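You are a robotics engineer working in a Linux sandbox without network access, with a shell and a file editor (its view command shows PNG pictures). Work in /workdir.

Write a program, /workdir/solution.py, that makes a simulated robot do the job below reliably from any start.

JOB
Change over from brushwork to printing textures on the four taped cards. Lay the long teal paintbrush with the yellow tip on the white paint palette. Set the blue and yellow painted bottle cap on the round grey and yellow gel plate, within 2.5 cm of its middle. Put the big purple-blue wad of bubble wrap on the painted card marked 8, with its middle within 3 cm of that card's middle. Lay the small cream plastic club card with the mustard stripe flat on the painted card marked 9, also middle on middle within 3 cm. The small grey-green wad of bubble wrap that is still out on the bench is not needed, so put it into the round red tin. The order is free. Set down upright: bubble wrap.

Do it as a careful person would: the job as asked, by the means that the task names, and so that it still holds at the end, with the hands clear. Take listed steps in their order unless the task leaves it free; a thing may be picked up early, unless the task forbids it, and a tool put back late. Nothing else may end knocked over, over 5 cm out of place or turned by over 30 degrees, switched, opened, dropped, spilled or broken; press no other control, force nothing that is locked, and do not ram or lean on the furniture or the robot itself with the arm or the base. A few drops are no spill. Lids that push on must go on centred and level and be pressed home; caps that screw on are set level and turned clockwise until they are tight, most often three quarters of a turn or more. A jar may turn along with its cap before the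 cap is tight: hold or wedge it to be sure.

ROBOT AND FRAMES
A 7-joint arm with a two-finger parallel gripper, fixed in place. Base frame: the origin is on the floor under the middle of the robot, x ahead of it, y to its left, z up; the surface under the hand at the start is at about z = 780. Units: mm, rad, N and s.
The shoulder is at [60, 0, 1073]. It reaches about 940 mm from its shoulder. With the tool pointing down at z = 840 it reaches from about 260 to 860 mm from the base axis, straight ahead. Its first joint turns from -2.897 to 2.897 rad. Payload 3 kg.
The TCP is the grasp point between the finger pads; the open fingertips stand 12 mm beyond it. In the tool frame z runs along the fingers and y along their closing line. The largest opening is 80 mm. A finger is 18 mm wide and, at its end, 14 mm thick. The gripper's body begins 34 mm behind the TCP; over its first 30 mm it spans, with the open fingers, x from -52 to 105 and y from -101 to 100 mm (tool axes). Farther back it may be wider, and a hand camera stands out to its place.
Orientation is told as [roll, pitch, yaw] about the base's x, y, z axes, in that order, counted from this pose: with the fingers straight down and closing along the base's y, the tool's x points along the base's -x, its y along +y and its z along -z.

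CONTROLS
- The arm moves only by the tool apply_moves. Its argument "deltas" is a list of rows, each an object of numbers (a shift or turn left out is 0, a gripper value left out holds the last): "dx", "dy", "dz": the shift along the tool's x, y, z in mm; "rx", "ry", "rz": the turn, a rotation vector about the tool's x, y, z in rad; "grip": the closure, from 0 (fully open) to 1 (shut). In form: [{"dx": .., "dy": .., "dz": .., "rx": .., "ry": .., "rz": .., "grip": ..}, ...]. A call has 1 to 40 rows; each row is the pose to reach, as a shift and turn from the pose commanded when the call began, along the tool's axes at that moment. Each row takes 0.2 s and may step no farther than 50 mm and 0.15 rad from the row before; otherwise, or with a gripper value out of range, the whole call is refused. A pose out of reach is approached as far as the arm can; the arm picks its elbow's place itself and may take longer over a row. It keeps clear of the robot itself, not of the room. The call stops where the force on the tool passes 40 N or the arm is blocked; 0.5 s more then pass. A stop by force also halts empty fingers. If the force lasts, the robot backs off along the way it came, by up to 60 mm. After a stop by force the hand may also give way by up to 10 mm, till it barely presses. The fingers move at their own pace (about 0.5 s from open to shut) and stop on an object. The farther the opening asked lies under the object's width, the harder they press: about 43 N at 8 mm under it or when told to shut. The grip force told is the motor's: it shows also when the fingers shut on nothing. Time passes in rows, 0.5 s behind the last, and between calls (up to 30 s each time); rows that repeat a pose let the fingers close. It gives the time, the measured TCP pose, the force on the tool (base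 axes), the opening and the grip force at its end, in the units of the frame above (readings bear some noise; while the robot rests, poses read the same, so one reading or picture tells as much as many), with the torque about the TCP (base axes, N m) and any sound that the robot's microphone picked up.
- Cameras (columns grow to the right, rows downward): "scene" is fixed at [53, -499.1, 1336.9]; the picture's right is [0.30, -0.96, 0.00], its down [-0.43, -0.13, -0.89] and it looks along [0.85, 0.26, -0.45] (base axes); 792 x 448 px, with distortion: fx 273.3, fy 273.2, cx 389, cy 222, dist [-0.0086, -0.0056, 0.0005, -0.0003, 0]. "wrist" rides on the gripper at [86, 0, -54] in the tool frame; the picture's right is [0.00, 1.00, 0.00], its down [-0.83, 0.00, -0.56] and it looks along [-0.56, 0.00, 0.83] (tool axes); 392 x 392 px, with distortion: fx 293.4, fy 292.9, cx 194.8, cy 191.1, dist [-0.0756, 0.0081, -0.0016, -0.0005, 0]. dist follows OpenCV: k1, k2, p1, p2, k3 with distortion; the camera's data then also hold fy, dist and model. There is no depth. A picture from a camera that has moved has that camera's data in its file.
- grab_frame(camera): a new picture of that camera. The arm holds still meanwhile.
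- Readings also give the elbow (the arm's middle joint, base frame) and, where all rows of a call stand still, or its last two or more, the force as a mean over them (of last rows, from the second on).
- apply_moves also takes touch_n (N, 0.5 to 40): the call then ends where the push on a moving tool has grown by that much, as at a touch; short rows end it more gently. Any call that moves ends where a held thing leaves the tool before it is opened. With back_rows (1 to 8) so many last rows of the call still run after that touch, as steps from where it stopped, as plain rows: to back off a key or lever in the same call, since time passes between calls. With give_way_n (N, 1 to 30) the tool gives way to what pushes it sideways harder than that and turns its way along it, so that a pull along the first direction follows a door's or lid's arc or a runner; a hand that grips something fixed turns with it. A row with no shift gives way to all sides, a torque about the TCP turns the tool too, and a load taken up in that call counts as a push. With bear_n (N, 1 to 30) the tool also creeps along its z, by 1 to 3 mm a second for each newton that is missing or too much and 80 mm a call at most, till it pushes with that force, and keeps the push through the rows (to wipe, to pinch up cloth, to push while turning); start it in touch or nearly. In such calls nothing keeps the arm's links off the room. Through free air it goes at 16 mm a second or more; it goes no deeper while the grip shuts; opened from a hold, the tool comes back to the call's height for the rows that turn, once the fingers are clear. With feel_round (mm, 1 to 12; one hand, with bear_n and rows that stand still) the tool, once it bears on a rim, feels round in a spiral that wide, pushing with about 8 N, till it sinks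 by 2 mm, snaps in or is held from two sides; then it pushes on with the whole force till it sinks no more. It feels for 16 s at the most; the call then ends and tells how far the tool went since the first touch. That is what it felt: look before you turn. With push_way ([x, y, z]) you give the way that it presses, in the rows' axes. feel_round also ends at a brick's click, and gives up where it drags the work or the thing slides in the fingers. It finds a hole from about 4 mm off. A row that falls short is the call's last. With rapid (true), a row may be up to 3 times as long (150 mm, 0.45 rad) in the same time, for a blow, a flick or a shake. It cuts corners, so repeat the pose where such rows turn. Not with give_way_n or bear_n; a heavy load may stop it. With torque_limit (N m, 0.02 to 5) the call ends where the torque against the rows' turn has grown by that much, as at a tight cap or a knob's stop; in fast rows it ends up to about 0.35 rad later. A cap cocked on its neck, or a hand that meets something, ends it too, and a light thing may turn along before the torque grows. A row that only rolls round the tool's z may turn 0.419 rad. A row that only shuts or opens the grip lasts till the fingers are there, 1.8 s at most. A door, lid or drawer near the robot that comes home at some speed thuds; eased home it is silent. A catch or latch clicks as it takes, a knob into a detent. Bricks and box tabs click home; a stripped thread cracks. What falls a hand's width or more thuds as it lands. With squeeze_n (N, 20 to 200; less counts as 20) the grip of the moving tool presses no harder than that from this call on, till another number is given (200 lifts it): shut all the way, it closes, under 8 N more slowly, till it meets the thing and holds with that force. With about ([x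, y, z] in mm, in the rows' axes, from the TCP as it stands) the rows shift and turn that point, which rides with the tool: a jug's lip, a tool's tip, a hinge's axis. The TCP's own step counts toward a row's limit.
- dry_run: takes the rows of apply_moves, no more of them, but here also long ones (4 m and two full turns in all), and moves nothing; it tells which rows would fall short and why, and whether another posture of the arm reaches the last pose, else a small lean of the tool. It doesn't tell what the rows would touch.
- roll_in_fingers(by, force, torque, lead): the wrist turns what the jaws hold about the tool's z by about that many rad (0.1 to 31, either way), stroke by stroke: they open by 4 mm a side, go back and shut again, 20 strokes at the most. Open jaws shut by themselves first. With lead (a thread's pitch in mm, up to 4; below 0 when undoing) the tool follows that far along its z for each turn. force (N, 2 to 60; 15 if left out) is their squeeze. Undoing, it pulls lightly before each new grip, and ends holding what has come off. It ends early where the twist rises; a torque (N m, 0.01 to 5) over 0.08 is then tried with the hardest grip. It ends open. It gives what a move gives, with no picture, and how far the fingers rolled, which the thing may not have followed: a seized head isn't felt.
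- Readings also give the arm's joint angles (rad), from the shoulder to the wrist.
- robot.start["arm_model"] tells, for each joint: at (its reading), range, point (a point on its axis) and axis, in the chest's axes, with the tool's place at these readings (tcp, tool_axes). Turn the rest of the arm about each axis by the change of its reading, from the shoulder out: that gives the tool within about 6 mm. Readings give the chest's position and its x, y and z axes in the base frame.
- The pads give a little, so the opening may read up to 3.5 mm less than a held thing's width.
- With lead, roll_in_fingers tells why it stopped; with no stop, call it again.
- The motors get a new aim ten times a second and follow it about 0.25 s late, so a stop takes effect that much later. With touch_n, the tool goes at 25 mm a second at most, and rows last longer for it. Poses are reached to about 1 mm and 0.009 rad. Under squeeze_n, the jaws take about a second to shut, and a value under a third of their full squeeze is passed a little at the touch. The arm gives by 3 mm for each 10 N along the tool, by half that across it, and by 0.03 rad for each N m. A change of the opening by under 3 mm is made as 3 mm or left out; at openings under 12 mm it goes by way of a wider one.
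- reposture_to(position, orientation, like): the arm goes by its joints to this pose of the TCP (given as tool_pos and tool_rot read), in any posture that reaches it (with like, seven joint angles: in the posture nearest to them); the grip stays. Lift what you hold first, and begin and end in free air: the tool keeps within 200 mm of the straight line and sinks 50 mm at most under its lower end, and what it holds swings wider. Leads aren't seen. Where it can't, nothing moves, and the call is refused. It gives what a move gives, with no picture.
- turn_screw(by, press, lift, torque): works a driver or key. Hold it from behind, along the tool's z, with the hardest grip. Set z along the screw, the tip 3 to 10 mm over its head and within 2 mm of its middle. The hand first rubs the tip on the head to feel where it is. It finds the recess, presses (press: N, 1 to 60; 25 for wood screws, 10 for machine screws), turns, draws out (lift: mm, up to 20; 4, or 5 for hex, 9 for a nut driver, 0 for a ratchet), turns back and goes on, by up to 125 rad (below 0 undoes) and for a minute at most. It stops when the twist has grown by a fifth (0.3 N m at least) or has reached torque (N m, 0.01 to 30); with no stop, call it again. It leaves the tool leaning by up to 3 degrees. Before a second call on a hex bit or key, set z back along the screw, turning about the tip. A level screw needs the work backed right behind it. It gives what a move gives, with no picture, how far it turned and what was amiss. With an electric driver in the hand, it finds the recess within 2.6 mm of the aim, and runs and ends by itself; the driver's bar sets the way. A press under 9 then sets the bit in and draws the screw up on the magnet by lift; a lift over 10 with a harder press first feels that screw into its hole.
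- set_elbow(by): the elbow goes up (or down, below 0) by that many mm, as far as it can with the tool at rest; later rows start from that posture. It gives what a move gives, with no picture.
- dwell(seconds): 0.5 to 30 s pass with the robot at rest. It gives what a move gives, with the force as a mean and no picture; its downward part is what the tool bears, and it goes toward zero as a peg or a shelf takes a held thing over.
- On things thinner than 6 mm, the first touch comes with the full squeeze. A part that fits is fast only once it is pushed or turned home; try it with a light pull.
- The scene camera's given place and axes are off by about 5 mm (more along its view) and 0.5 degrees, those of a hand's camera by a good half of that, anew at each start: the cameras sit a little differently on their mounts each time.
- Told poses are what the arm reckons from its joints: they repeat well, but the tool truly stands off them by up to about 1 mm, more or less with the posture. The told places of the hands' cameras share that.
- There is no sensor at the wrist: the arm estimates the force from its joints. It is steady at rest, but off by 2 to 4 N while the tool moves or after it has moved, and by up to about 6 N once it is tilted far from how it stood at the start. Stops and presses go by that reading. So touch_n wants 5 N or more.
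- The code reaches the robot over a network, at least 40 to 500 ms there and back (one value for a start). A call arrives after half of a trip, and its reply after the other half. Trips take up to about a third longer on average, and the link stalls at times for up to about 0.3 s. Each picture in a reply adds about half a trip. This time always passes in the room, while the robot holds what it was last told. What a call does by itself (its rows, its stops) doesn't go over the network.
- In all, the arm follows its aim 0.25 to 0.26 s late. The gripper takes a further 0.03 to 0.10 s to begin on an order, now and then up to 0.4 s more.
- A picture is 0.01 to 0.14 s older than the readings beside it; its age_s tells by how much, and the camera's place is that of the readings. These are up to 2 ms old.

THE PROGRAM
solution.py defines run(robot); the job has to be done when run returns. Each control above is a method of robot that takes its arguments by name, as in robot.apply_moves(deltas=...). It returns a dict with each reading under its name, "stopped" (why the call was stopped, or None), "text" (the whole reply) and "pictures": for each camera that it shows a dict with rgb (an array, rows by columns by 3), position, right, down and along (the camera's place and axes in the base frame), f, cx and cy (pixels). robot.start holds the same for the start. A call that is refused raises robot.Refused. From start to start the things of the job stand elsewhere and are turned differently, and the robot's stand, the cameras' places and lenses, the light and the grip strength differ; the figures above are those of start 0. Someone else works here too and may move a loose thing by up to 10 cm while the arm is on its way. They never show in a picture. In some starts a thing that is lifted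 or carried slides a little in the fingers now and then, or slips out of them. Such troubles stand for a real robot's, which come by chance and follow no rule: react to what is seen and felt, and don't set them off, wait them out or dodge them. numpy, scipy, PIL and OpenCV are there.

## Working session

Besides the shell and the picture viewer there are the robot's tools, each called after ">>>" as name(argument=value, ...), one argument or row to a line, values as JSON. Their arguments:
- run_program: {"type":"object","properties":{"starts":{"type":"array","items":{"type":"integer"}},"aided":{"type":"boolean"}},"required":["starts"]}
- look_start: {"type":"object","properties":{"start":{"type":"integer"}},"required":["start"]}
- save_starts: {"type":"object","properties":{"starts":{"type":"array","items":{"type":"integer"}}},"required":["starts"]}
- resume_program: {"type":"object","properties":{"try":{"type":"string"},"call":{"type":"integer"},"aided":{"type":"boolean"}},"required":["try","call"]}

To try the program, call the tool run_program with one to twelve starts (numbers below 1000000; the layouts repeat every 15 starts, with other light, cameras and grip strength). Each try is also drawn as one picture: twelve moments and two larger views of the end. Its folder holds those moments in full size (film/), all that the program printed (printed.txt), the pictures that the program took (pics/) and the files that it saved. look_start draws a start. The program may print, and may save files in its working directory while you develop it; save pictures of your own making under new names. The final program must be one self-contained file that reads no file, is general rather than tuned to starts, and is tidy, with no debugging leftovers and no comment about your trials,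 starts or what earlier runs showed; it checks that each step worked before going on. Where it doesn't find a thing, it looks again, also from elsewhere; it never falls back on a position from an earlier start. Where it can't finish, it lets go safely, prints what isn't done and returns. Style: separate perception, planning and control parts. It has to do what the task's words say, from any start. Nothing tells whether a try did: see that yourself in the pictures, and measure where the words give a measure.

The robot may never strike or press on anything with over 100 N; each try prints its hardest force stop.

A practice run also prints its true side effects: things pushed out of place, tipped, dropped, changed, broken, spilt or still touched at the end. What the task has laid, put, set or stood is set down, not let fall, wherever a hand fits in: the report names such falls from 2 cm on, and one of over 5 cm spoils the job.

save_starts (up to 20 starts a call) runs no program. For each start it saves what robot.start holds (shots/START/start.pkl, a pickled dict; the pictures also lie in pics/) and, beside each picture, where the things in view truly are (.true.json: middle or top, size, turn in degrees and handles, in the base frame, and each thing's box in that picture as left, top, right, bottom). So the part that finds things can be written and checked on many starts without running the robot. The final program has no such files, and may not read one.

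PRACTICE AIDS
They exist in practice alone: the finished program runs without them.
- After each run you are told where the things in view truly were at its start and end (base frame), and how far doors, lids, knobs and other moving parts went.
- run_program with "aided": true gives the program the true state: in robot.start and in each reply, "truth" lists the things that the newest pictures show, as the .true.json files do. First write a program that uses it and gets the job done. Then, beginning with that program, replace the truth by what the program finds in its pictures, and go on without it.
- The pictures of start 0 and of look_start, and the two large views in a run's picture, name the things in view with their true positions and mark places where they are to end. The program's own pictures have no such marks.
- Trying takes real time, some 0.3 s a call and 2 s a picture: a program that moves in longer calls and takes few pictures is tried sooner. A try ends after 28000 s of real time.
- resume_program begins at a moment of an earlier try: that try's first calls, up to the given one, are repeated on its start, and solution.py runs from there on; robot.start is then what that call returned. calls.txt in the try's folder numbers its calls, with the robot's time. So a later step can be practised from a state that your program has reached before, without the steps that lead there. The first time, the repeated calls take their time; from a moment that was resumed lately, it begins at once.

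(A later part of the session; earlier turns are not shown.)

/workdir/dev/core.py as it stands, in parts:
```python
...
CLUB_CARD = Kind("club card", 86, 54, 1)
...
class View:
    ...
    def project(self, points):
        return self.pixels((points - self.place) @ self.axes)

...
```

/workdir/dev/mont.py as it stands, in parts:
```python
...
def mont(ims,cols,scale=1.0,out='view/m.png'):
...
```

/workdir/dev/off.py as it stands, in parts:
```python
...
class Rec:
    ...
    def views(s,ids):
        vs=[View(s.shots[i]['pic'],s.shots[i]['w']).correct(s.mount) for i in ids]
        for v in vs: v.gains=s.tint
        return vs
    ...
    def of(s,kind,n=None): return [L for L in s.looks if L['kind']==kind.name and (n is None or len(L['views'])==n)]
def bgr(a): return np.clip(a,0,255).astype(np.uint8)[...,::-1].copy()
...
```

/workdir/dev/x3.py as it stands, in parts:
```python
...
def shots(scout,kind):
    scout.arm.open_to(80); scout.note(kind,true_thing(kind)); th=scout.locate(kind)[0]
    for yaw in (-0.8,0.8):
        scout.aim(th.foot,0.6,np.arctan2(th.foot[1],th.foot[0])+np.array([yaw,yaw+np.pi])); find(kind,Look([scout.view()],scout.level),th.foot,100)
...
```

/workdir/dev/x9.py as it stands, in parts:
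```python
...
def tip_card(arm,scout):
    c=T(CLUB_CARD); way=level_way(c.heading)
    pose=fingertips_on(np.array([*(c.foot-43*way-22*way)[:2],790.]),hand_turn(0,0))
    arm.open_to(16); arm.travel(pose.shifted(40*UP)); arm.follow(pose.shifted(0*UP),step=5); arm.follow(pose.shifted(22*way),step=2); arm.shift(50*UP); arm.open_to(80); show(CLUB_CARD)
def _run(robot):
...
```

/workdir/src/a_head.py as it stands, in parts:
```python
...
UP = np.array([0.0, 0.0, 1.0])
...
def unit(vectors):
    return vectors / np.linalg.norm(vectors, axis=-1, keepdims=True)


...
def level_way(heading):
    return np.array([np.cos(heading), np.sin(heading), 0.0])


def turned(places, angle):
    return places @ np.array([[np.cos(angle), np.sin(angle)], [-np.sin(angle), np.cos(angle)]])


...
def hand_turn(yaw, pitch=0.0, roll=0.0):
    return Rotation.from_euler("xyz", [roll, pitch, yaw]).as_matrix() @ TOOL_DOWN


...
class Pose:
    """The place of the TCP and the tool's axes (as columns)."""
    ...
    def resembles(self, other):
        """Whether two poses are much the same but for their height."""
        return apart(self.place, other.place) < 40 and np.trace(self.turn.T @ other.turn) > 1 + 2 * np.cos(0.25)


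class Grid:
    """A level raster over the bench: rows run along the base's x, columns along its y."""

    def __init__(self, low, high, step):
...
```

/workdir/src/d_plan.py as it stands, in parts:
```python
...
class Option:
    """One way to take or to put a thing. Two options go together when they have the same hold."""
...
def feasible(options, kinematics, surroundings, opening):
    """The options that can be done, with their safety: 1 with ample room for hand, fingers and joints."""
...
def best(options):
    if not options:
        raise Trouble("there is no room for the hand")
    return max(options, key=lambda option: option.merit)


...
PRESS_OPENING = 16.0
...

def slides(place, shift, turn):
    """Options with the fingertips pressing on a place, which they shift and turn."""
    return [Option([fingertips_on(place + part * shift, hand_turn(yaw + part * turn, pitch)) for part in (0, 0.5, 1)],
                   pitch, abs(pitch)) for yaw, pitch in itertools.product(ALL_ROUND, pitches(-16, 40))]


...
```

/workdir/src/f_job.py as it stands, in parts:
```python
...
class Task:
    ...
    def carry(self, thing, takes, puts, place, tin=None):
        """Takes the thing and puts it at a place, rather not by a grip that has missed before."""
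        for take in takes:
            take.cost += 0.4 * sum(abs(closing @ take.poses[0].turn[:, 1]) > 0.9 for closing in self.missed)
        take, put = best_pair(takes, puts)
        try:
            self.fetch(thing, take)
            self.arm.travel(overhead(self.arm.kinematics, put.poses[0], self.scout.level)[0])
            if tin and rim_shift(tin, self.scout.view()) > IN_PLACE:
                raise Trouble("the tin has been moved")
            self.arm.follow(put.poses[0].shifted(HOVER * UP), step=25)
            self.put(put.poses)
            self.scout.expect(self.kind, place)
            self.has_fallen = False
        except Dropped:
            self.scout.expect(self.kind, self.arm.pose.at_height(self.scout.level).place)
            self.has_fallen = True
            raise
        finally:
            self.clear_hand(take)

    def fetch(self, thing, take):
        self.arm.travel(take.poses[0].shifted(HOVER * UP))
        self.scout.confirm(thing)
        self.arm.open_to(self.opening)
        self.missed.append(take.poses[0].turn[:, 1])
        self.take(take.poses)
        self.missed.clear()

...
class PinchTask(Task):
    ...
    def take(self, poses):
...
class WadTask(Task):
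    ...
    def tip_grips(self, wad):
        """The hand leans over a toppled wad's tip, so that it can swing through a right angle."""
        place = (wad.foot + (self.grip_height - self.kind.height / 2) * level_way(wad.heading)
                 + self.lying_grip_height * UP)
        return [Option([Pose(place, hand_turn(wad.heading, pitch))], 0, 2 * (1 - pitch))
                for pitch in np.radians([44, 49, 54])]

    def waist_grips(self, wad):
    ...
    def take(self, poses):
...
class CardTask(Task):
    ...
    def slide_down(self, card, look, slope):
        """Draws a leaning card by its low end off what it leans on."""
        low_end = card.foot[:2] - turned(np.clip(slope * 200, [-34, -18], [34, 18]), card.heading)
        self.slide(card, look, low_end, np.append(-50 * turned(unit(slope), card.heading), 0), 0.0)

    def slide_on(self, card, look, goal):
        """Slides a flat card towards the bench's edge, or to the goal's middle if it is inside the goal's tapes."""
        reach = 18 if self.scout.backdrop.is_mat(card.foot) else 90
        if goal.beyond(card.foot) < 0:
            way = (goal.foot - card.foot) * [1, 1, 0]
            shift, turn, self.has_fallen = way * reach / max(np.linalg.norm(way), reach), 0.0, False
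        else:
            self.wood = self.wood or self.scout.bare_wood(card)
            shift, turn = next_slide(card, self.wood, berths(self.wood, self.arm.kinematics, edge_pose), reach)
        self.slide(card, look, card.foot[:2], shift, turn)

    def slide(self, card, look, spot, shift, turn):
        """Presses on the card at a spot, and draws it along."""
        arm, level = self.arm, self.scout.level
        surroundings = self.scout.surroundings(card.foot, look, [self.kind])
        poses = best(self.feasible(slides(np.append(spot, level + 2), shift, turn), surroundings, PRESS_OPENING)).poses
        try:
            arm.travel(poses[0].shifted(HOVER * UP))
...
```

```bash
cd /workdir; python3 - <<'E'
import re
p='src/f_job.py'; s=open(p).read()
s=s.replace('''            take.cost += 0.4 * sum(abs(closing @ take.poses[0].turn[:, 1]) > 0.9 for closing in self.missed)
''','''            take.cost += 0.4 * sum(map(take.poses[0].closes_like, self.missed))
''')
s=s.replace("self.missed.append(take.poses[0].turn[:, 1])","self.missed.append(take.poses[0])")
s=s.replace('''        return [Option([Pose(place, hand_turn(wad.heading, pitch))], 0, 2 * (1 - pitch))
                for pitch in np.radians([44, 49, 54])]
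''','''        return [Option([Pose(place + up * UP, hand_turn(wad.heading, pitch))], 0, 2 * (1 - pitch) + up / 30)
                for pitch in np.radians([44, 49, 54]) for up in (0, 7, 13) if up < self.kind.width / 5]
''')
s=s.replace('''        low_end = card.foot[:2] - turned(np.clip(slope * 200, [-34, -18], [34, 18]), card.heading)
        self.slide(card, look, low_end, np.append(-50 * turned(unit(slope), card.heading), 0), 0.0)
''','''        low_end = card.foot[:2] - turned(np.clip(slope * 200, [-34, -18], [34, 18]), card.heading)
        place, downhill = np.append(low_end, self.scout.level + 2), card.heading + np.arctan2(-slope[1], -slope[0])
        self.slide(card, look, [option for aside in np.radians([0, 45, -45, 90, -90])
                                for option in slides(place, 55 * level_way(downhill + aside), 0.0, abs(aside) / 4)])
''')
s=s.replace('''        self.slide(card, look, card.foot[:2], shift, turn)

    def slide(self, card, look, spot, shift, turn):
        """Presses on the card at a spot, and draws it along."""
        arm, level = self.arm, self.scout.level
        surroundings = self.scout.surroundings(card.foot, look, [self.kind])
        poses = best(self.feasible(slides(np.append(spot, level + 2), shift, turn), surroundings, PRESS_OPENING)).poses
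''','''        self.slide(card, look, slides(np.append(card.foot[:2], self.scout.level + 2), shift, turn))

    def slide(self, card, look, options):
        """Presses on the card and draws it along, in the best of some ways."""
        arm, level = self.arm, self.scout.level
        poses = best(self.feasible(options, self.scout.surroundings(card.foot, look, [self.kind]), PRESS_OPENING)).poses
        shift = poses[-1].place - poses[0].place
''')
open(p,'w').write(s)
p='src/d_plan.py'; s=open(p).read()
s=s.replace('''def slides(place, shift, turn):''','''def slides(place, shift, turn, cost=0.0):''')
s=s.replace('''                   pitch, abs(pitch)) for yaw''','''                   pitch, cost + abs(pitch)) for yaw''')
open(p,'w').write(s)
p='src/a_head.py'; s=open(p).read()
s=s.replace('''> 1 + 2 * np.cos(0.25)
''','''> 1 + 2 * np.cos(0.25)

    def closes_like(self, other):
        """Whether the fingers close along much the same line, and at the same height, in two poses."""
        return abs(self.turn[:, 1] @ other.turn[:, 1]) > 0.9 and abs(self.place[2] - other.place[2]) < 5
''')
open(p,'w').write(s)
E
sed -i 's/(c.foot-43\*way-22\*way)/(c.foot-43*way-22*way)/; s/arm.follow(pose.shifted(22\*way),step=2)/arm.follow(pose.shifted(30*way),step=2)/' dev/x9.py
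dev/x.sh x9 "DO_WADS=True; CARD='lean'"; grep -n "card:\|wad:\|club card \[" runs/034*/log.txt
```

```text
runs/034_start65/log.txt:85:!! wad: None
runs/034_start65/log.txt:122:!! purple-blue wad: the fingers came down on it
runs/034_start65/log.txt:134:!! purple-blue wad: the fingers came down on it
runs/034_start65/log.txt:146:!! purple-blue wad: the fingers came down on it
runs/034_start65/log.txt:147:!! wad: the fingers came down on it
runs/034_start65/log.txt:158:!! club card [364.0, 136.0, 797.0] -83.0 0
runs/034_start65/log.txt:172:!! club card: the lower finger did not come down on the bench
runs/034_start65/log.txt:186:!! club card: the lower finger did not come down on the bench
runs/034_start65/log.txt:192:!! club card: there is no room for the hand
runs/034_start65/log.txt:193:!! card: there is no room for the hand
runs/034_start65/log.txt:194:!! club card [364.0, 136.0, 797.0] -83.0 0
runs/034_start66/log.txt:84:!! wad: None
runs/034_start66/log.txt:137:!! wad: None
runs/034_start66/log.txt:147:!! club card [330.0, 270.0, 797.0] -90.0 0
runs/034_start66/log.txt:194:!! card: None
runs/034_start66/log.txt:195:!! club card [677.0, 90.0, 783.0] 90.0 1
runs/034_start67/log.txt:87:!! wad: None
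runs/034_start67/log.txt:144:!! wad: None
runs/034_start67/log.txt:152:!! club card [330.0, 256.0, 794.0] -90.0 18
runs/034_start67/log.txt:157:!! club card: there is no room for the hand
runs/034_start67/log.txt:161:!! club card: there is no room for the hand
runs/034_start67/log.txt:165:!! club card: there is no room for the hand
runs/034_start67/log.txt:166:!! card: there is no room for the hand
runs/034_start67/log.txt:167:!! club card [330.0, 256.0, 794.0] -90.0 18
```

>>> run_program(
  starts=[65,67,68,69],
  aided=true,
)

```text
start 65: the program ran to its end; ended at 803 s after 467 calls; force stops 0; side effects: none; picture: runs/035_start65/film.png
truly, at the start (base frame, mm): round paintbrush middle [682.0, 92.0, 787.0], turned 75.0 degrees; paint palette middle [675.0, 246.0, 788.0], turned -89.0 degrees; large painted bottle cap middle [388.0, 75.0, 784.0], turned -82.0 degrees; round gel plate middle [824.0, 265.0, 784.0], turned -90.0 degrees; blue bubble wrap wad middle [428.0, 163.0, 823.0], turned -88.0 degrees; number 8 card top [825.0, 93.0, 782.0], turned -90.0 degrees; green bubble wrap wad middle [338.0, 375.0, 817.0], turned -140.0 degrees; red scrap tin middle [485.0, -193.0, 819.0], turned -166.0 degrees; plastic club card middle [367.0, 139.0, 797.0], turned -83.0 degrees; number 9 card top [728.0, -62.0, 782.0], turned -90.0 degrees; washi tape roll middle [380.0, 150.0, 788.0], turned -90.0 degrees; teal pliers middle [476.0, 71.0, 784.0], turned -109.0 degrees; pliers handle middle [493.0, 86.0, 784.0], turned to 4.3 degrees (shut 0.0, open 40.0); black marker middle [553.0, 302.0, 788.0], turned -137.0 degrees; purple stencil middle [437.0, -219.0, 845.0], turned -149.0 degrees; bottom tape strip middle [688.0, 13.0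, 783.0], turned -90.0 degrees
truly, at the end (base frame, mm): round paintbrush middle [682.0, 92.0, 787.0], turned 75.0 degrees; paint palette middle [675.0, 246.0, 788.0], turned -89.0 degrees; large painted bottle cap middle [388.0, 75.0, 784.0], turned -82.0 degrees; round gel plate middle [824.0, 265.0, 784.0], turned -90.0 degrees; blue bubble wrap wad middle [824.0, 95.0, 825.0], turned -167.0 degrees; number 8 card top [825.0, 93.0, 782.0], turned -90.0 degrees; green bubble wrap wad middle [492.0, -168.0, 821.0], turned 148.0 degrees; red scrap tin middle [485.0, -193.0, 819.0], turned -166.0 degrees; plastic club card middle [307.0, 140.0, 781.0], turned -98.0 degrees; number 9 card top [728.0, -62.0, 782.0], turned -90.0 degrees; washi tape roll middle [379.0, 123.0, 788.0], turned -91.0 degrees; teal pliers middle [476.0, 71.0, 784.0], turned -109.0 degrees; pliers handle middle [493.0, 86.0, 784.0], turned to 4.3 degrees (shut 0.0, open 40.0); black marker middle [553.0, 302.0, 788.0], turned -137.0 degrees; purple stencil middle [437.0, -219.0, 845.0], turned -150.0 degrees; ochre paint tube cap middle [613.0, 360.0, 799.0], turned 118.0 degrees
truly, parts that move: pliers handle turns from 0 (shut) to 40 (open) degrees: 4.3 at the start, 4.3 to 4.3 on the way, 4.3 at the end; punch button slides from 0 (shut) to 4 (open) mm: -0 at the start, -0 to -0 on the way, -0 at the end; water mister pump slides from 0 (shut) to 6 (open) mm: -0 at the start, -0 to -0 on the way, -0 at the end; brayer roller turns from 0 (shut) to 360 (open) degrees: -0.1 at the start, -0.1 to -0.1 on the way, -0.1 at the end

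start 67: the program ran to its end; ended at 919 s after 561 calls; force stops 0; side effects: key card doesn't lie flat; picture: runs/035_start67/film.png
truly, at the start (base frame, mm): round paintbrush middle [632.0, 242.0, 787.0], turned 75.0 degrees; paint palette middle [625.0, 397.0, 788.0], turned -89.0 degrees; large painted bottle cap middle [364.0, 501.0, 784.0], turned -18.0 degrees; round gel plate middle [774.0, 415.0, 784.0], turned -90.0 degrees; blue bubble wrap wad middle [458.0, 301.0, 823.0], turned -36.0 degrees; number 8 card top [775.0, 243.0, 782.0], turned -90.0 degrees; green bubble wrap wad middle [227.0, 312.0, 817.0], turned -39.0 degrees; red scrap tin middle [298.0, 137.0, 819.0], turned 94.0 degrees; plastic club card middle [330.0, 287.0, 797.0], turned -90.0 degrees; number 9 card top [678.0, 88.0, 782.0], turned -90.0 degrees; water mister pump middle [786.0, -59.0, 915.0], slid to -0.0 (shut 0.0, open 6.0); bottom tape strip middle [638.0, 163.0, 783.0], turned -90.0 degrees; purple stencil middle [280.0, 188.0, 845.0], turned 111.0 degrees; teal pliers middle [421.0, 217.0, 784.0], turned -105.0 degrees; pliers handle middle [437.0, 232.0, 784.0], turned to 4.4 degrees (shut 0.0, open 40.0); water mister middle [786.0, -59.0, 842.0], turned 110.0 degrees
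truly, at the end (base frame, mm): round paintbrush middle [632.0, 242.0, 787.0], turned 75.0 degrees; paint palette middle [625.0, 397.0, 788.0], turned -89.0 degrees; large painted bottle cap middle [364.0, 501.0, 784.0], turned -18.0 degrees; round gel plate middle [774.0, 415.0, 784.0], turned -90.0 degrees; blue bubble wrap wad middle [761.0, 240.0, 825.0], turned -70.0 degrees; number 8 card top [775.0, 243.0, 782.0], turned -90.0 degrees; green bubble wrap wad middle [323.0, 137.0, 821.0], turned -123.0 degrees; red scrap tin middle [298.0, 137.0, 819.0], turned 94.0 degrees; plastic club card middle [330.0, 246.0, 793.0], turned -90.0 degrees; number 9 card top [678.0, 88.0, 782.0], turned -90.0 degrees; painted card sheet middle [721.0, 156.0, 782.0], turned -90.0 degrees; middle tape strip middle [749.0, 166.0, 782.0], turned -90.0 degrees; centre tape strip middle [726.0, 162.0, 782.0], turned -90.0 degrees; craft mat middle [732.0, 170.0, 781.0], turned -90.0 degrees; water mister pump middle [786.0, -59.0, 915.0], slid to -0.0 (shut 0.0, open 6.0); top tape strip middle [835.0, 166.0, 782.0], turned -90.0 degrees
truly, parts that move: water mister pump slides from 0 (shut) to 6 (open) mm: -0 at the start, -0 to -0 on the way, -0 at the end; pliers handle turns from 0 (shut) to 40 (open) degrees: 4.4 at the start, 4.4 to 4.4 on the way, 4.4 at the end; punch button slides from 0 (shut) to 4 (open) mm: -0 at the start, -0 to -0 on the way, -0 at the end; front art card turns from 0 (shut) to -138 (open) degrees: 0 at the start, 0 to 0 on the way, 0 at the end; date stamp handle slides from 0 (shut) to 12 (open) mm: -0 at the start, -0 to -0 on the way, -0 at the end

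start 68: the program ran to its end; ended at 864 s after 426 calls; force stops 0; side effects: key card doesn't lie flat; picture: runs/035_start68/film.png
truly, at the start (base frame, mm): round paintbrush middle [682.0, 192.0, 787.0], turned 75.0 degrees; paint palette middle [675.0, 346.0, 788.0], turned -89.0 degrees; large painted bottle cap middle [361.0, 383.0, 784.0], turned -153.0 degrees; round gel plate middle [824.0, 365.0, 784.0], turned -90.0 degrees; blue bubble wrap wad middle [524.0, 297.0, 823.0], turned -168.0 degrees; number 8 card top [825.0, 193.0, 782.0], turned -90.0 degrees; green bubble wrap wad middle [304.0, 283.0, 817.0], turned -18.0 degrees; red scrap tin middle [422.0, -3.0, 819.0], turned 58.0 degrees; plastic club card middle [380.0, 237.0, 797.0], turned -90.0 degrees; number 9 card top [728.0, 38.0, 782.0], turned -90.0 degrees; purple stencil middle [438.0, 49.0, 845.0], turned 75.0 degrees; pliers handle middle [487.0, 182.0, 784.0], turned to 4.4 degrees (shut 0.0, open 40.0); teal pliers middle [471.0, 167.0, 784.0], turned -105.0 degrees; grey bubble wrap wad middle [384.0, 15.0, 821.0], turned 64.0 degrees; black marker middle [553.0, 402.0, 788.0], turned -137.0 degrees; ochre paint tube cap middle [613.0, 460.0, 799.0], turned 118.0 degrees
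truly, at the end (base frame, mm): round paintbrush middle [682.0, 192.0, 787.0], turned 75.0 degrees; paint palette middle [675.0, 346.0, 788.0], turned -89.0 degrees; large painted bottle cap middle [361.0, 383.0, 784.0], turned -153.0 degrees; round gel plate middle [824.0, 365.0, 784.0], turned -90.0 degrees; blue bubble wrap wad middle [822.0, 196.0, 825.0], turned -168.0 degrees; number 8 card top [825.0, 193.0, 782.0], turned -90.0 degrees; green bubble wrap wad middle [427.0, -27.0, 821.0], turned -99.0 degrees; red scrap tin middle [422.0, -3.0, 819.0], turned 58.0 degrees; plastic club card middle [363.0, 160.0, 789.0], turned -88.0 degrees; number 9 card top [728.0, 38.0, 782.0], turned -90.0 degrees; purple stencil middle [438.0, 49.0, 845.0], turned 74.0 degrees; washi tape roll middle [375.0, 222.0, 788.0], turned -89.0 degrees; grey bubble wrap wad middle [384.0, 15.0, 821.0], turned 64.0 degrees; teal pliers middle [471.0, 167.0, 784.0], turned -105.0 degrees; pliers handle middle [487.0, 182.0, 784.0], turned to 4.4 degrees (shut 0.0, open 40.0); black marker middle [553.0, 402.0, 788.0], turned -137.0 degrees
truly, parts that move: pliers handle turns from 0 (shut) to 40 (open) degrees: 4.4 at the start, 4.4 to 4.4 on the way, 4.4 at the end; punch button slides from 0 (shut) to 4 (open) mm: -0 at the start, -0 to -0 on the way, -0 at the end; water mister pump slides from 0 (shut) to 6 (open) mm: -0 at the start, -0 to -0 on the way, -0 at the end; front art card turns from 0 (shut) to -138 (open) degrees: 0 at the start, 0 to 0 on the way, 0 at the end

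start 69: the program ran to its end; ended at 1184 s after 623 calls; force stops 0; side effects: none; picture: runs/035_start69/film.png
truly, at the start (base frame, mm): round paintbrush middle [732.0, 42.0, 787.0], turned 75.0 degrees; paint palette middle [725.0, 197.0, 788.0], turned -89.0 degrees; large painted bottle cap middle [377.0, 206.0, 784.0], turned 141.0 degrees; round gel plate middle [874.0, 215.0, 784.0], turned -90.0 degrees; blue bubble wrap wad middle [577.0, 127.0, 823.0], turned -165.0 degrees; number 8 card top [875.0, 43.0, 782.0], turned -90.0 degrees; green bubble wrap wad middle [495.0, 148.0, 817.0], turned 106.0 degrees; red scrap tin middle [405.0, -256.0, 819.0], turned 7.0 degrees; plastic club card middle [430.0, 87.0, 797.0], turned -90.0 degrees; number 9 card top [778.0, -112.0, 782.0], turned -90.0 degrees; teal pliers middle [521.0, 17.0, 784.0], turned -105.0 degrees; purple stencil middle [456.0, -236.0, 845.0], turned 23.0 degrees; washi tape roll middle [430.0, 100.0, 788.0], turned -90.0 degrees; pliers handle middle [537.0, 32.0, 784.0], turned to 4.4 degrees (shut 0.0, open 40.0); grey bubble wrap wad middle [396.0, -215.0, 821.0], turned 12.0 degrees; bottom tape strip middle [738.0, -37.0, 783.0], turned -90.0 degrees
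truly, at the end (base frame, mm): round paintbrush middle [732.0, 42.0, 787.0], turned 75.0 degrees; paint palette middle [725.0, 197.0, 788.0], turned -89.0 degrees; large painted bottle cap middle [368.0, 238.0, 784.0], turned 158.0 degrees; round gel plate middle [874.0, 215.0, 784.0], turned -90.0 degrees; blue bubble wrap wad middle [870.0, 41.0, 825.0], turned -62.0 degrees; number 8 card top [875.0, 43.0, 782.0], turned -90.0 degrees; green bubble wrap wad middle [393.0, -278.0, 821.0], turned -161.0 degrees; red scrap tin middle [405.0, -256.0, 819.0], turned 7.0 degrees; plastic club card middle [778.0, -108.0, 783.0], turned 90.0 degrees; number 9 card top [778.0, -112.0, 782.0], turned -90.0 degrees; water mister pump middle [886.0, -259.0, 915.0], slid to -0.0 (shut 0.0, open 6.0); water mister middle [886.0, -259.0, 842.0], turned 110.0 degrees; centre tape strip middle [826.0, -38.0, 782.0], turned -90.0 degrees; painted card sheet middle [821.0, -44.0, 782.0], turned -90.0 degrees; middle tape strip middle [849.0, -34.0, 782.0], turned -90.0 degrees; right tape strip middle [840.0, -184.0, 782.0], turned -90.0 degrees
truly, parts that move: pliers handle turns from 0 (shut) to 40 (open) degrees: 4.4 at the start, 4.4 to 4.4 on the way, 4.4 at the end; punch button slides from 0 (shut) to 4 (open) mm: -0 at the start, -0 to -0 on the way, -0 at the end; water mister pump slides from 0 (shut) to 6 (open) mm: -0 at the start, -0 to -0 on the way, -0 at the end
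```

```bash
cd /workdir; for s in 65 67 68; do echo "#### $s"; awk '/!! wad:/{n++} n>=2' runs/035_start$s/log.txt | cut -c1-170 | head -90; done
```

```text
#### 65
!! wad: None
!! purple-blue wad [824.0, 95.0, 825.0] -167.0 0
270 apply [360.5, 202.8, 841.8] [ 0.  0. -0.] F [-0.6, -0.2, 0.1] w 16.8 0.1   
      * plastic[361.0, 149.0, 805.0] y-91.0 t30 was [367.0, 139.0, 797.0]
271 apply [358.6, 203.1, 802.2] [0.   0.   0.01] F [0.1, 1.4, 0.1] w 16.8 0.1   
      * plastic[364.0, 130.0, 805.0] y-90.0 t35 was [361.0, 149.0, 805.0]
      * washi[382.0, 122.0, 788.0] y-91.0 t0 was [380.0, 150.0, 788.0]
272 apply [362.4, 174.3, 802.9] [-0.  0. -0.] F [-0.5, 1.4, 3.6] w 16.6 0.1   
      * plastic[344.0, 131.0, 790.0] y-106.0 t20 was [364.0, 130.0, 805.0]
273 apply [362.2, 173.4, 851.7] [ 0.  0. -0.] F [1.5, 0.1, -0.5] w 16.8 0.0   
274 apply [362.3, 173.6, 851.9] [ 0.  0. -0.] F [-0.5, -0.2, -0.2] w 80.0 0.0   
!! club card [344.0, 131.0, 790.0] -106.0 20
== club card cpu 184
  find card marked 9 5 m1.95 r-4.42 [728.9 -61.4 780.4] -90  true [728. -62. 782.] -90 err 1.1 t2.2
  find club card 5 m1.14 r0.08 [339.2 106.3 780. ] -106  true [344. 131. 780.] -106 err 25.1 t8.2
301 apply [314.3, 86.6, 882.1] [0.   0.42 0.35] F [0.5, -0.3, 1.3] w 80.0 0.0   
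302 apply [314.7, 87.1, 882.1] [0.   0.42 0.35] F [0.3, -0.1, 1.3] w 17.0 0.2   
303 apply [315.3, 87.3, 805.3] [0.   0.42 0.35] F [-0.1, -0.9, 1.1] w 17.0 0.0 {'touch_n': 8.0}  
      * plastic[343.0, 131.0, 793.0] y-104.0 t15 was [344.0, 131.0, 790.0]
304 apply [315.2, 87.1, 798.2] [-0.    0.42  0.35] F [-0.8, -0.9, 3.1] w 17.0 0.1 {'touch_n': 6.0} stopped in row 13: the force on the tool changed by as much  
      * plastic[339.0, 131.0, 789.0] y-104.0 t18 was [343.0, 131.0, 793.0]
305 apply [265.5, 75.2, 795.0] [0.   0.41 0.35] F [9.7, 2.6, 9.8] w 17.0 0.1 {'bear_n': 8}  
  find club card 5 m1.93 r0.00 [342.3 131.3 780.4] -103  true [339. 131. 780.] -104 err 3.4 t2.2
  find club card 5 m1.12 r0.14 [334.1 107.1 786.9] -104  true [339. 131. 780.] -104 err 24.4 t7.4
!! club card: it does not slide
== club card cpu 218
  find card marked 9 5 m1.97 r-4.61 [729.2 -61.4 780.4] -90  true [728. -62. 782.] -90 err 1.3 t3.0
  find club card 5 m0.98 r-0.04 [334.5 108.  786.9] -105  true [339. 131. 780.] -104 err 23.5 t7.0
353 apply [318.1, 117.3, 881.6] [0.   0.28 0.52] F [0.0, 0.3, 1.0] w 79.5 0.1   
354 apply [318.3, 117.2, 881.6] [0.   0.28 0.52] F [0.1, 0.4, 0.9] w 16.0 0.1   
355 apply [319.1, 117.9, 804.8] [-0.01  0.28  0.53] F [0.3, -1.0, 0.4] w 16.0 0.1 {'touch_n': 8.0}  
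      * plastic[337.0, 132.0, 792.0] y-101.0 t14 was [339.0, 132.0, 789.0]
356 apply [319.2, 117.8, 803.2] [-0.01  0.28  0.53] F [-0.8, -0.2, 0.7] w 16.0 0.0 {'touch_n': 6.0} stopped in row 6: the force on the tool changed by as much a 
      * plastic[308.0, 141.0, 781.0] y-98.0 t0 was [337.0, 132.0, 792.0]
      * washi[379.0, 123.0, 788.0] y-91.0 t0 was [383.0, 121.0, 788.0]
357 apply [265.8, 132.6, 794.9] [0.   0.28 0.52] F [1.5, -0.8, 6.6] w 16.2 0.3 {'bear_n': 8}  
  find club card 5 m2.52 r-1.54 [308.  139.5 778.2] -97  true [307. 140. 780.] -98 err 1.1 t2.2
401 apply [307.5, 139.5, 942.8] [-0.    0.14 -3.14] F [-1.1, -0.9, -0.7] w 79.8 0.1   
402 apply [307.6, 139.4, 943.0] [-0.    0.14 -3.14] F [-1.0, -0.9, -0.6] w 17.3 0.0   
403 apply [307.6, 139.4, 943.0] [-0.    0.14 -3.14] F [-1.0, -0.8, -0.6] w 17.3 0.1 {'touch_n': 8.0}  
404 apply [307.6, 139.4, 943.0] [-0.    0.14 -3.14] F [-1.1, -0.9, -0.7] w 17.3 0.0 {'touch_n': 6.0}  
405 apply [307.6, 139.4, 943.0] [-0.    0.14 -3.14] F [-1.1, -0.9, -0.7] w 17.3 0.0 {'touch_n': 6.0}  
!! REFUSED apply_moves row 1 steps farther than a row can; nothing moved 0 0 from [307.6, 139.4, 943.0] [1.321, -1.096, -1.011, 3.033, -1.114, 1.11, -1.862]
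!! club card: a move was refused: row 1 steps farther than a row can; nothing moved
== club card cpu 256
  find card marked 9 5 m1.93 r-3.49 [728.8 -61.5 780.4] -90  true [728. -62. 782.] -90 err 0.9 t2.4
  find club card 5 m2.61 r-2.12 [307.8 139.3 779. ] -97  true [307. 140. 780.] -98 err 1.1 t1.5
459 apply [308.2, 139.4, 942.5] [ 0.    0.14 -3.14] F [0.4, 0.6, -0.4] w 79.7 0.1   
460 apply [308.1, 139.1, 942.9] [ 0.    0.14 -3.14] F [-0.3, 0.5, -0.7] w 16.6 0.0   
461 apply [308.1, 139.1, 942.9] [ 0.    0.14 -3.14] F [-0.3, 0.6, -0.6] w 16.6 0.1 {'touch_n': 8.0}  
462 apply [308.1, 139.1, 942.9] [ 0.    0.14 -3.14] F [-0.3, 0.5, -0.6] w 16.6 0.0 {'touch_n': 6.0}  
463 apply [308.1, 139.1, 942.9] [ 0.    0.14 -3.14] F [-0.3, 0.5, -0.6] w 16.6 0.0 {'touch_n': 6.0}  
!! REFUSED apply_moves row 1 steps farther than a row can; nothing moved 0 0 from [308.1, 139.1, 942.9] [1.321, -1.094, -1.012, 3.033, -1.117, 1.108, -1.857]
!! club card: a move was refused: row 1 steps farther than a row can; nothing moved
!! card: a move was refused: row 1 steps farther than a row can; nothing moved
!! club card [307.0, 140.0, 781.0] -98.0 0
end cpu 277
#### 67
!! wad: None
!! purple-blue wad [761.0, 240.0, 825.0] -70.0 1
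230 apply [330.4, 351.7, 842.1] [0. 0. 0.] F [-0.5, 0.5, 0.0] w 16.1 0.1   
231 apply [330.2, 352.3, 802.2] [0. 0. 0.] F [-1.0, 2.1, -0.5] w 16.1 0.0   
      * plastic[330.0, 247.0, 793.0] y-90.0 t17 was [330.0, 287.0, 797.0]
232 apply [330.2, 321.8, 802.1] [ 0.   -0.   -0.01] F [-1.4, 0.4, -0.5] w 16.1 0.1   
233 apply [329.8, 321.1, 852.0] [ 0.   -0.   -0.01] F [0.9, 2.5, -0.2] w 16.1 0.1   
234 apply [329.6, 321.5, 851.9] [ 0.   -0.   -0.01] F [1.1, 2.5, 0.7] w 80.1 0.0   
!! club card [330.0, 246.0, 793.0] -90.0 17
== club card cpu 157
  find card marked 9 5 m1.95 r-2.74 [679.3  89.5 780.3] -90  true [678.  88. 782.] -90 err 2.0 t3.2
  find club card 5 m0.75 r-0.65 None true [330. 246. 780.] -90  t6.4
  find club card 13 m0.40 r0.00 None true [330. 246. 780.] -90  t12.8
      * letter[808.0, -225.0, 792.0] y-83.0 t0 was [806.0, -211.0, 792.0]
      * letter[806.0, -211.0, 792.0] y-83.0 t0 was [808.0, -225.0, 792.0]
      * wooden[869.0, -61.0, 800.0] y-92.0 t0 was [844.0, -68.0, 799.0]
      * wooden[844.0, -68.0, 799.0] y25.0 t90 was [869.0, -61.0, 800.0]
      * wooden[869.0, -61.0, 800.0] y-92.0 t0 was [844.0, -68.0, 799.0]
  find club card 13 m0.98 r0.56 None true [330. 246. 780.] -90  t14.0
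      * wooden[844.0, -68.0, 799.0] y25.0 t90 was [869.0, -61.0, 800.0]
  find club card 13 m0.35 r0.00 None true [330. 246. 780.] -90  t12.9
!! club card: the club card was not found
== club card cpu 219
  find card marked 9 5 m2.01 r-3.76 [678.   90.6 780.3] -90  true [678.  88. 782.] -90 err 2.6 t3.0
  find club card 13 m0.74 r0.00 None true [330. 246. 780.] -90  t9.7
  find club card 13 m0.62 r0.03 None true [330. 246. 780.] -90  t10.4
  find club card 13 m0.51 r0.25 None true [330. 246. 780.] -90  t10.1
      * letter[804.0, -197.0, 793.0] y-83.0 t0 was [806.0, -211.0, 792.0]
  find club card 13 m0.67 r0.58 None true [330. 246. 780.] -90  t12.1
!! club card: the club card was not found
== club card cpu 278
  find card marked 9 5 m1.89 r-2.24 [680.   89.9 780.3] -90  true [678.  88. 782.] -90 err 2.7 t3.2
  find club card 13 m0.53 r0.15 None true [330. 246. 780.] -90  t11.6
  find club card 13 m0.49 r0.29 None true [330. 246. 780.] -90  t11.2
      * letter[806.0, -211.0, 792.0] y-83.0 t0 was [804.0, -197.0, 793.0]
      * wooden[869.0, -61.0, 800.0] y-92.0 t0 was [844.0, -68.0, 799.0]
      * wooden[844.0, -68.0, 799.0] y25.0 t90 was [869.0, -61.0, 800.0]
      * wooden[869.0, -61.0, 800.0] y-92.0 t0 was [844.0, -68.0, 799.0]
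  find club card 13 m0.84 r0.78 None true [330. 246. 780.] -90  t12.4
  find club card 13 m0.48 r0.36 None true [330. 246. 780.] -90  t13.0
!! club card: the club card was not found
!! card: the club card was not found
!! club card [330.0, 246.0, 793.0] -90.0 17
end cpu 343
#### 68
!! wad: None
!! purple-blue wad [822.0, 196.0, 825.0] -168.0 0
230 apply [380.1, 301.8, 842.1] [0. 0. 0.] F [-1.4, 0.5, 0.9] w 15.9 0.1   
231 apply [380.4, 302.5, 801.4] [0. 0. 0.] F [-1.8, -0.9, -1.2] w 15.9 0.0   
      * plastic[381.0, 198.0, 794.0] y-88.0 t18 was [380.0, 237.0, 797.0]
232 apply [379.7, 271.7, 802.1] [-0.   -0.01  0.  ] F [-0.1, 0.9, -0.1] w 15.9 0.0   
      * plastic[381.0, 196.0, 793.0] y-88.0 t17 was [381.0, 198.0, 794.0]
233 apply [379.3, 271.7, 851.8] [-0.   -0.01  0.  ] F [-0.2, -1.1, -0.9] w 15.9 0.0   
234 apply [379.3, 271.7, 852.2] [-0.   -0.01  0.  ] F [-1.0, -0.7, -0.9] w 79.8 0.0   
!! club card [381.0, 196.0, 793.0] -88.0 17
== club card cpu 153
  find card marked 9 5 m2.10 r-3.65 [728.7  38.8 779.8] -90  true [728.  38. 782.] -90 err 1.1 t3.4
      * washi[380.0, 228.0, 788.0] y-89.0 t0 was [380.0, 250.0, 788.0]
  find club card 5 m2.18 r-3.11 [381.9 196.9 791.3] -88  true [381. 196. 780.] -88 err 1.3 t2.2
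261 apply [365.7, 161.8, 879.2] [-0.   -0.   -1.04] F [-0.9, 0.5, -1.0] w 79.8 0.1   
262 apply [365.6, 161.8, 879.4] [-0.   -0.   -1.04] F [-0.9, -0.1, -1.7] w 15.9 0.0   
263 apply [365.0, 162.2, 801.9] [ 0.    0.   -1.05] F [-0.4, -1.5, 0.5] w 15.9 0.0 {'touch_n': 8.0}  
264 apply [365.0, 162.5, 800.4] [ 0.    0.   -1.05] F [0.0, -2.6, 3.0] w 15.6 0.0 {'touch_n': 6.0} stopped in row 7: the force on the tool changed by as much a 
      * plastic[363.0, 160.0, 789.0] y-88.0 t11 was [381.0, 196.0, 793.0]
      * washi[375.0, 220.0, 792.0] y-89.0 t11 was [380.0, 229.0, 788.0]
265 apply [339.5, 113.2, 795.3] [ 0.   -0.   -1.05] F [-1.2, 1.5, 4.7] w 15.9 0.7 {'bear_n': 8}  
      * washi[374.0, 221.0, 788.0] y-89.0 t0 was [375.0, 220.0, 792.0]
  find club card 5 m1.82 r-2.22 [363.4 160.7 787. ] -88  true [363. 160. 780.] -88 err 0.8 t2.1
309 apply [363.0, 159.6, 879.4] [ 0.   -0.   -1.92] F [-2.9, 0.9, -0.4] w 80.1 0.1   
310 apply [363.0, 160.5, 878.9] [ 0.    0.   -1.92] F [-1.6, 0.0, 0.2] w 15.9 0.1   
311 apply [363.3, 159.5, 803.5] [ 0.    0.   -1.92] F [-0.2, -0.1, 2.0] w 15.9 0.1 {'touch_n': 8.0} stopped in row 16: the force on the tool changed by as much  
!! club card: the fingers did not come down on it
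== club card cpu 188
  find card marked 9 5 m2.12 r-4.18 [728.8  38.5 779.8] -90  true [728.  38. 782.] -90 err 0.9 t2.8
  find club card 5 m1.86 r-3.21 [363.8 160.2 787.2] -88  true [363. 160. 780.] -88 err 0.8 t2.2
365 apply [362.9, 159.9, 879.5] [0.   0.14 1.05] F [-0.3, -2.0, -1.0] w 80.1 0.0   
366 apply [363.0, 159.8, 879.9] [0.   0.14 1.05] F [-1.2, -1.6, -0.2] w 15.9 0.0   
367 apply [364.8, 159.6, 804.7] [0.   0.14 1.05] F [-0.9, -0.6, 3.2] w 15.9 0.3 {'touch_n': 8.0}  
368 apply [365.1, 159.7, 804.8] [0.   0.14 1.05] F [-1.8, -2.5, -0.6] w 15.9 0.5 {'touch_n': 6.0} stopped in row 3: the force on the tool changed by as much a 
!! club card: the fingers did not come down on it
== club card cpu 208
  find card marked 9 5 m2.10 r-5.03 [728.7  38.4 779.8] -90  true [728.  38. 782.] -90 err 0.8 t2.2
  find club card 5 m1.67 r-2.46 [363.9 160.1 785. ] -88  true [363. 160. 780.] -88 err 0.9 t2.4
      * wooden[918.0, -111.0, 800.0] y-92.0 t0 was [894.0, -118.0, 799.0]
422 apply [363.7, 159.8, 879.0] [-0.   -0.   -1.92] F [-0.4, -1.0, 0.0] w 80.1 0.1   
423 apply [363.2, 160.7, 879.0] [-0.   -0.   -1.92] F [0.9, -0.3, -0.2] w 15.9 0.0   
424 apply [364.7, 160.1, 803.7] [ 0.    0.   -1.92] F [0.3, -1.0, 0.0] w 15.9 0.1 {'touch_n': 8.0} stopped in row 16: the force on the tool changed by as much  
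!! club card: the fingers did not come down on it
!! card: the fingers did not come down on it
!! club card [363.0, 160.0, 789.0] -88.0 11
end cpu 229
```

```bash
cd /workdir; cat dev/off.py; cat dev/mont.py; sed -n '398,406p' runs/035_start65/calls.txt | cut -c1-400; ls runs/035_start65 runs/035_start65/pics | head -20
```

```text
import sys,pickle,time,glob,re,os
sys.path.insert(0,'/workdir/dev'); os.chdir('/workdir')
exec(''.join(open(f).read() for f in sorted(glob.glob('src/[a-f]_*.py'))))
from mont import mont
NAMES={BRUSH:'round paintbrush',CAP:'large painted bottle cap',BIG_WAD:'blue bubble wrap wad',SMALL_WAD:'green bubble wrap wad',CLUB_CARD:'plastic club card',PALETTE:'paint palette',GEL_PLATE:'round gel plate',TIN:'red scrap tin',CARD_8:'number 8 card',CARD_9:'number 9 card'}
KINDS={k.name:k for k in NAMES}
np.set_printoptions(suppress=True,precision=2,linewidth=170)
def true_thing(kind,T):
    t=T.get(NAMES[kind])
    if not t: return None
    c=np.array(t.get('centre',t.get('top')),float)
    if t.get('foot_top_z'): c[2]=t['foot_top_z'][0]+(2 if kind is BRUSH else 0)
    return Thing(kind,c,np.radians(t['yaw']+(90 if kind is PALETTE else 0)))
class Rec:
    def __init__(s,d):
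        s.dir=d; r=pickle.load(open(d+'/rec.pkl','rb')); s.shots=r['shots']; s.looks=r['looks']; s.start=int(d.split('start')[-1]); s._v={}
        s.mount=np.zeros(6); s.tint=np.ones(3,np.float32); c=d+'/cal.pkl'
        if os.path.exists(c): s.mount,s.level=pickle.load(open(c,'rb'))
        else: s.mount,s.level=calibrate(s.views(s.looks[0]['views'])); pickle.dump((s.mount,s.level),open(c,'wb'))
        s.tint=white_balance(s.views(s.looks[0]['views']))
        s.kin=Kinematics(pickle.load(open(f'shots/{s.start%15}/start.pkl','rb')))
    def views(s,ids):
        vs=[View(s.shots[i]['pic'],s.shots[i]['w']).correct(s.mount) for i in ids]
        for v in vs: v.gains=s.tint
        return vs
    def look(s,L): return Look(s.views(L['views']),s.level)
    def truth(s,L): return s.shots[L['views'][-1]]['truth']
    def of(s,kind,n=None): return [L for L in s.looks if L['kind']==kind.name and (n is None or len(L['views'])==n)]
def bgr(a): return np.clip(a,0,255).astype(np.uint8)[...,::-1].copy()
def up(a): return a[::-1,::-1].copy()
def heat(a,lo,hi): return cv2.applyColorMap(np.clip((a-lo)/(hi-lo)*255,0,255).astype(np.uint8),cv2.COLORMAP_TURBO)
import sys, cv2, numpy as np, glob
def mont(ims,cols,scale=1.0,out='view/m.png'):
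    ims=[cv2.resize(i,None,fx=scale,fy=scale,interpolation=cv2.INTER_CUBIC if scale>1 else cv2.INTER_AREA) if scale!=1 else i for i in ims]
    ims=[cv2.cvtColor(i,cv2.COLOR_GRAY2BGR) if i.ndim==2 else i for i in ims]
    h=max(i.shape[0] for i in ims); w=max(i.shape[1] for i in ims)
    rows=(len(ims)+cols-1)//cols
    M=np.zeros((rows*h,cols*w,3),np.uint8)
    for k,i in enumerate(ims):
        M[k//cols*h:k//cols*h+i.shape[0],k%cols*w:k%cols*w+i.shape[1]]=i
    cv2.imwrite(out,M)
if __name__=='__main__':
    ims=[]
    for f in sys.argv[3:]:
        i=cv2.imread(f); cv2.putText(i,f.split('/')[-1][:-4],(2,12),0,0.4,(255,255,255)); ims.append(i)
    mont(ims,int(sys.argv[1]),float(sys.argv[2]))
398 701.0 s reposture_to
399 701.1 s grab_frame
400 710.9 s reposture_to
401 712.7 s apply_moves
402 715.5 s apply_moves
403 716.4 s apply_moves
404 718.0 s apply_moves
405 718.8 s apply_moves
406 719.9 s apply_moves
runs/035_start65:
calls.txt
film
film.png
log.txt
pics
printed.txt
rec.pkl
solution.py

runs/035_start65/pics:
000_scene.json
000_scene.png
000_wrist.json
000_wrist.png
002_wrist.json
002_wrist.png
004_wrist.json
004_wrist.png
007_wrist.json
```

```bash
cd /workdir; cat > dev/v1.py <<'E'
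exec(open('dev/off.py').read())
ims=[]
for s,idx in ((65,[0,1,2]),(67,[0]),(68,[0,1])):
    r=Rec(f'runs/035_start{s}')
    Ls=r.of(CLUB_CARD,5)
    for i in idx:
        L=Ls[i]
        for k in (L['views'][0],L['views'][-1]+1):
            sh=r.shots[k]; v=r.views([k])[0]; t=sh['truth']['plastic club card']['centre']
            p=v.project(np.array(t,float)); x,y=np.clip(p,70,392-70).astype(int)
            im=cv2.resize(bgr(v.raw)[y-70:y+70,x-70:x+70],None,fx=2.5,fy=2.5,interpolation=cv2.INTER_CUBIC)
            cv2.putText(im,f'{s} {i} call{sh["call"]}',(2,14),0,0.5,(255,255,255)); ims.append(im)
mont(ims,4)
E
python3 dev/v1.py
```

```text
(no output)
```

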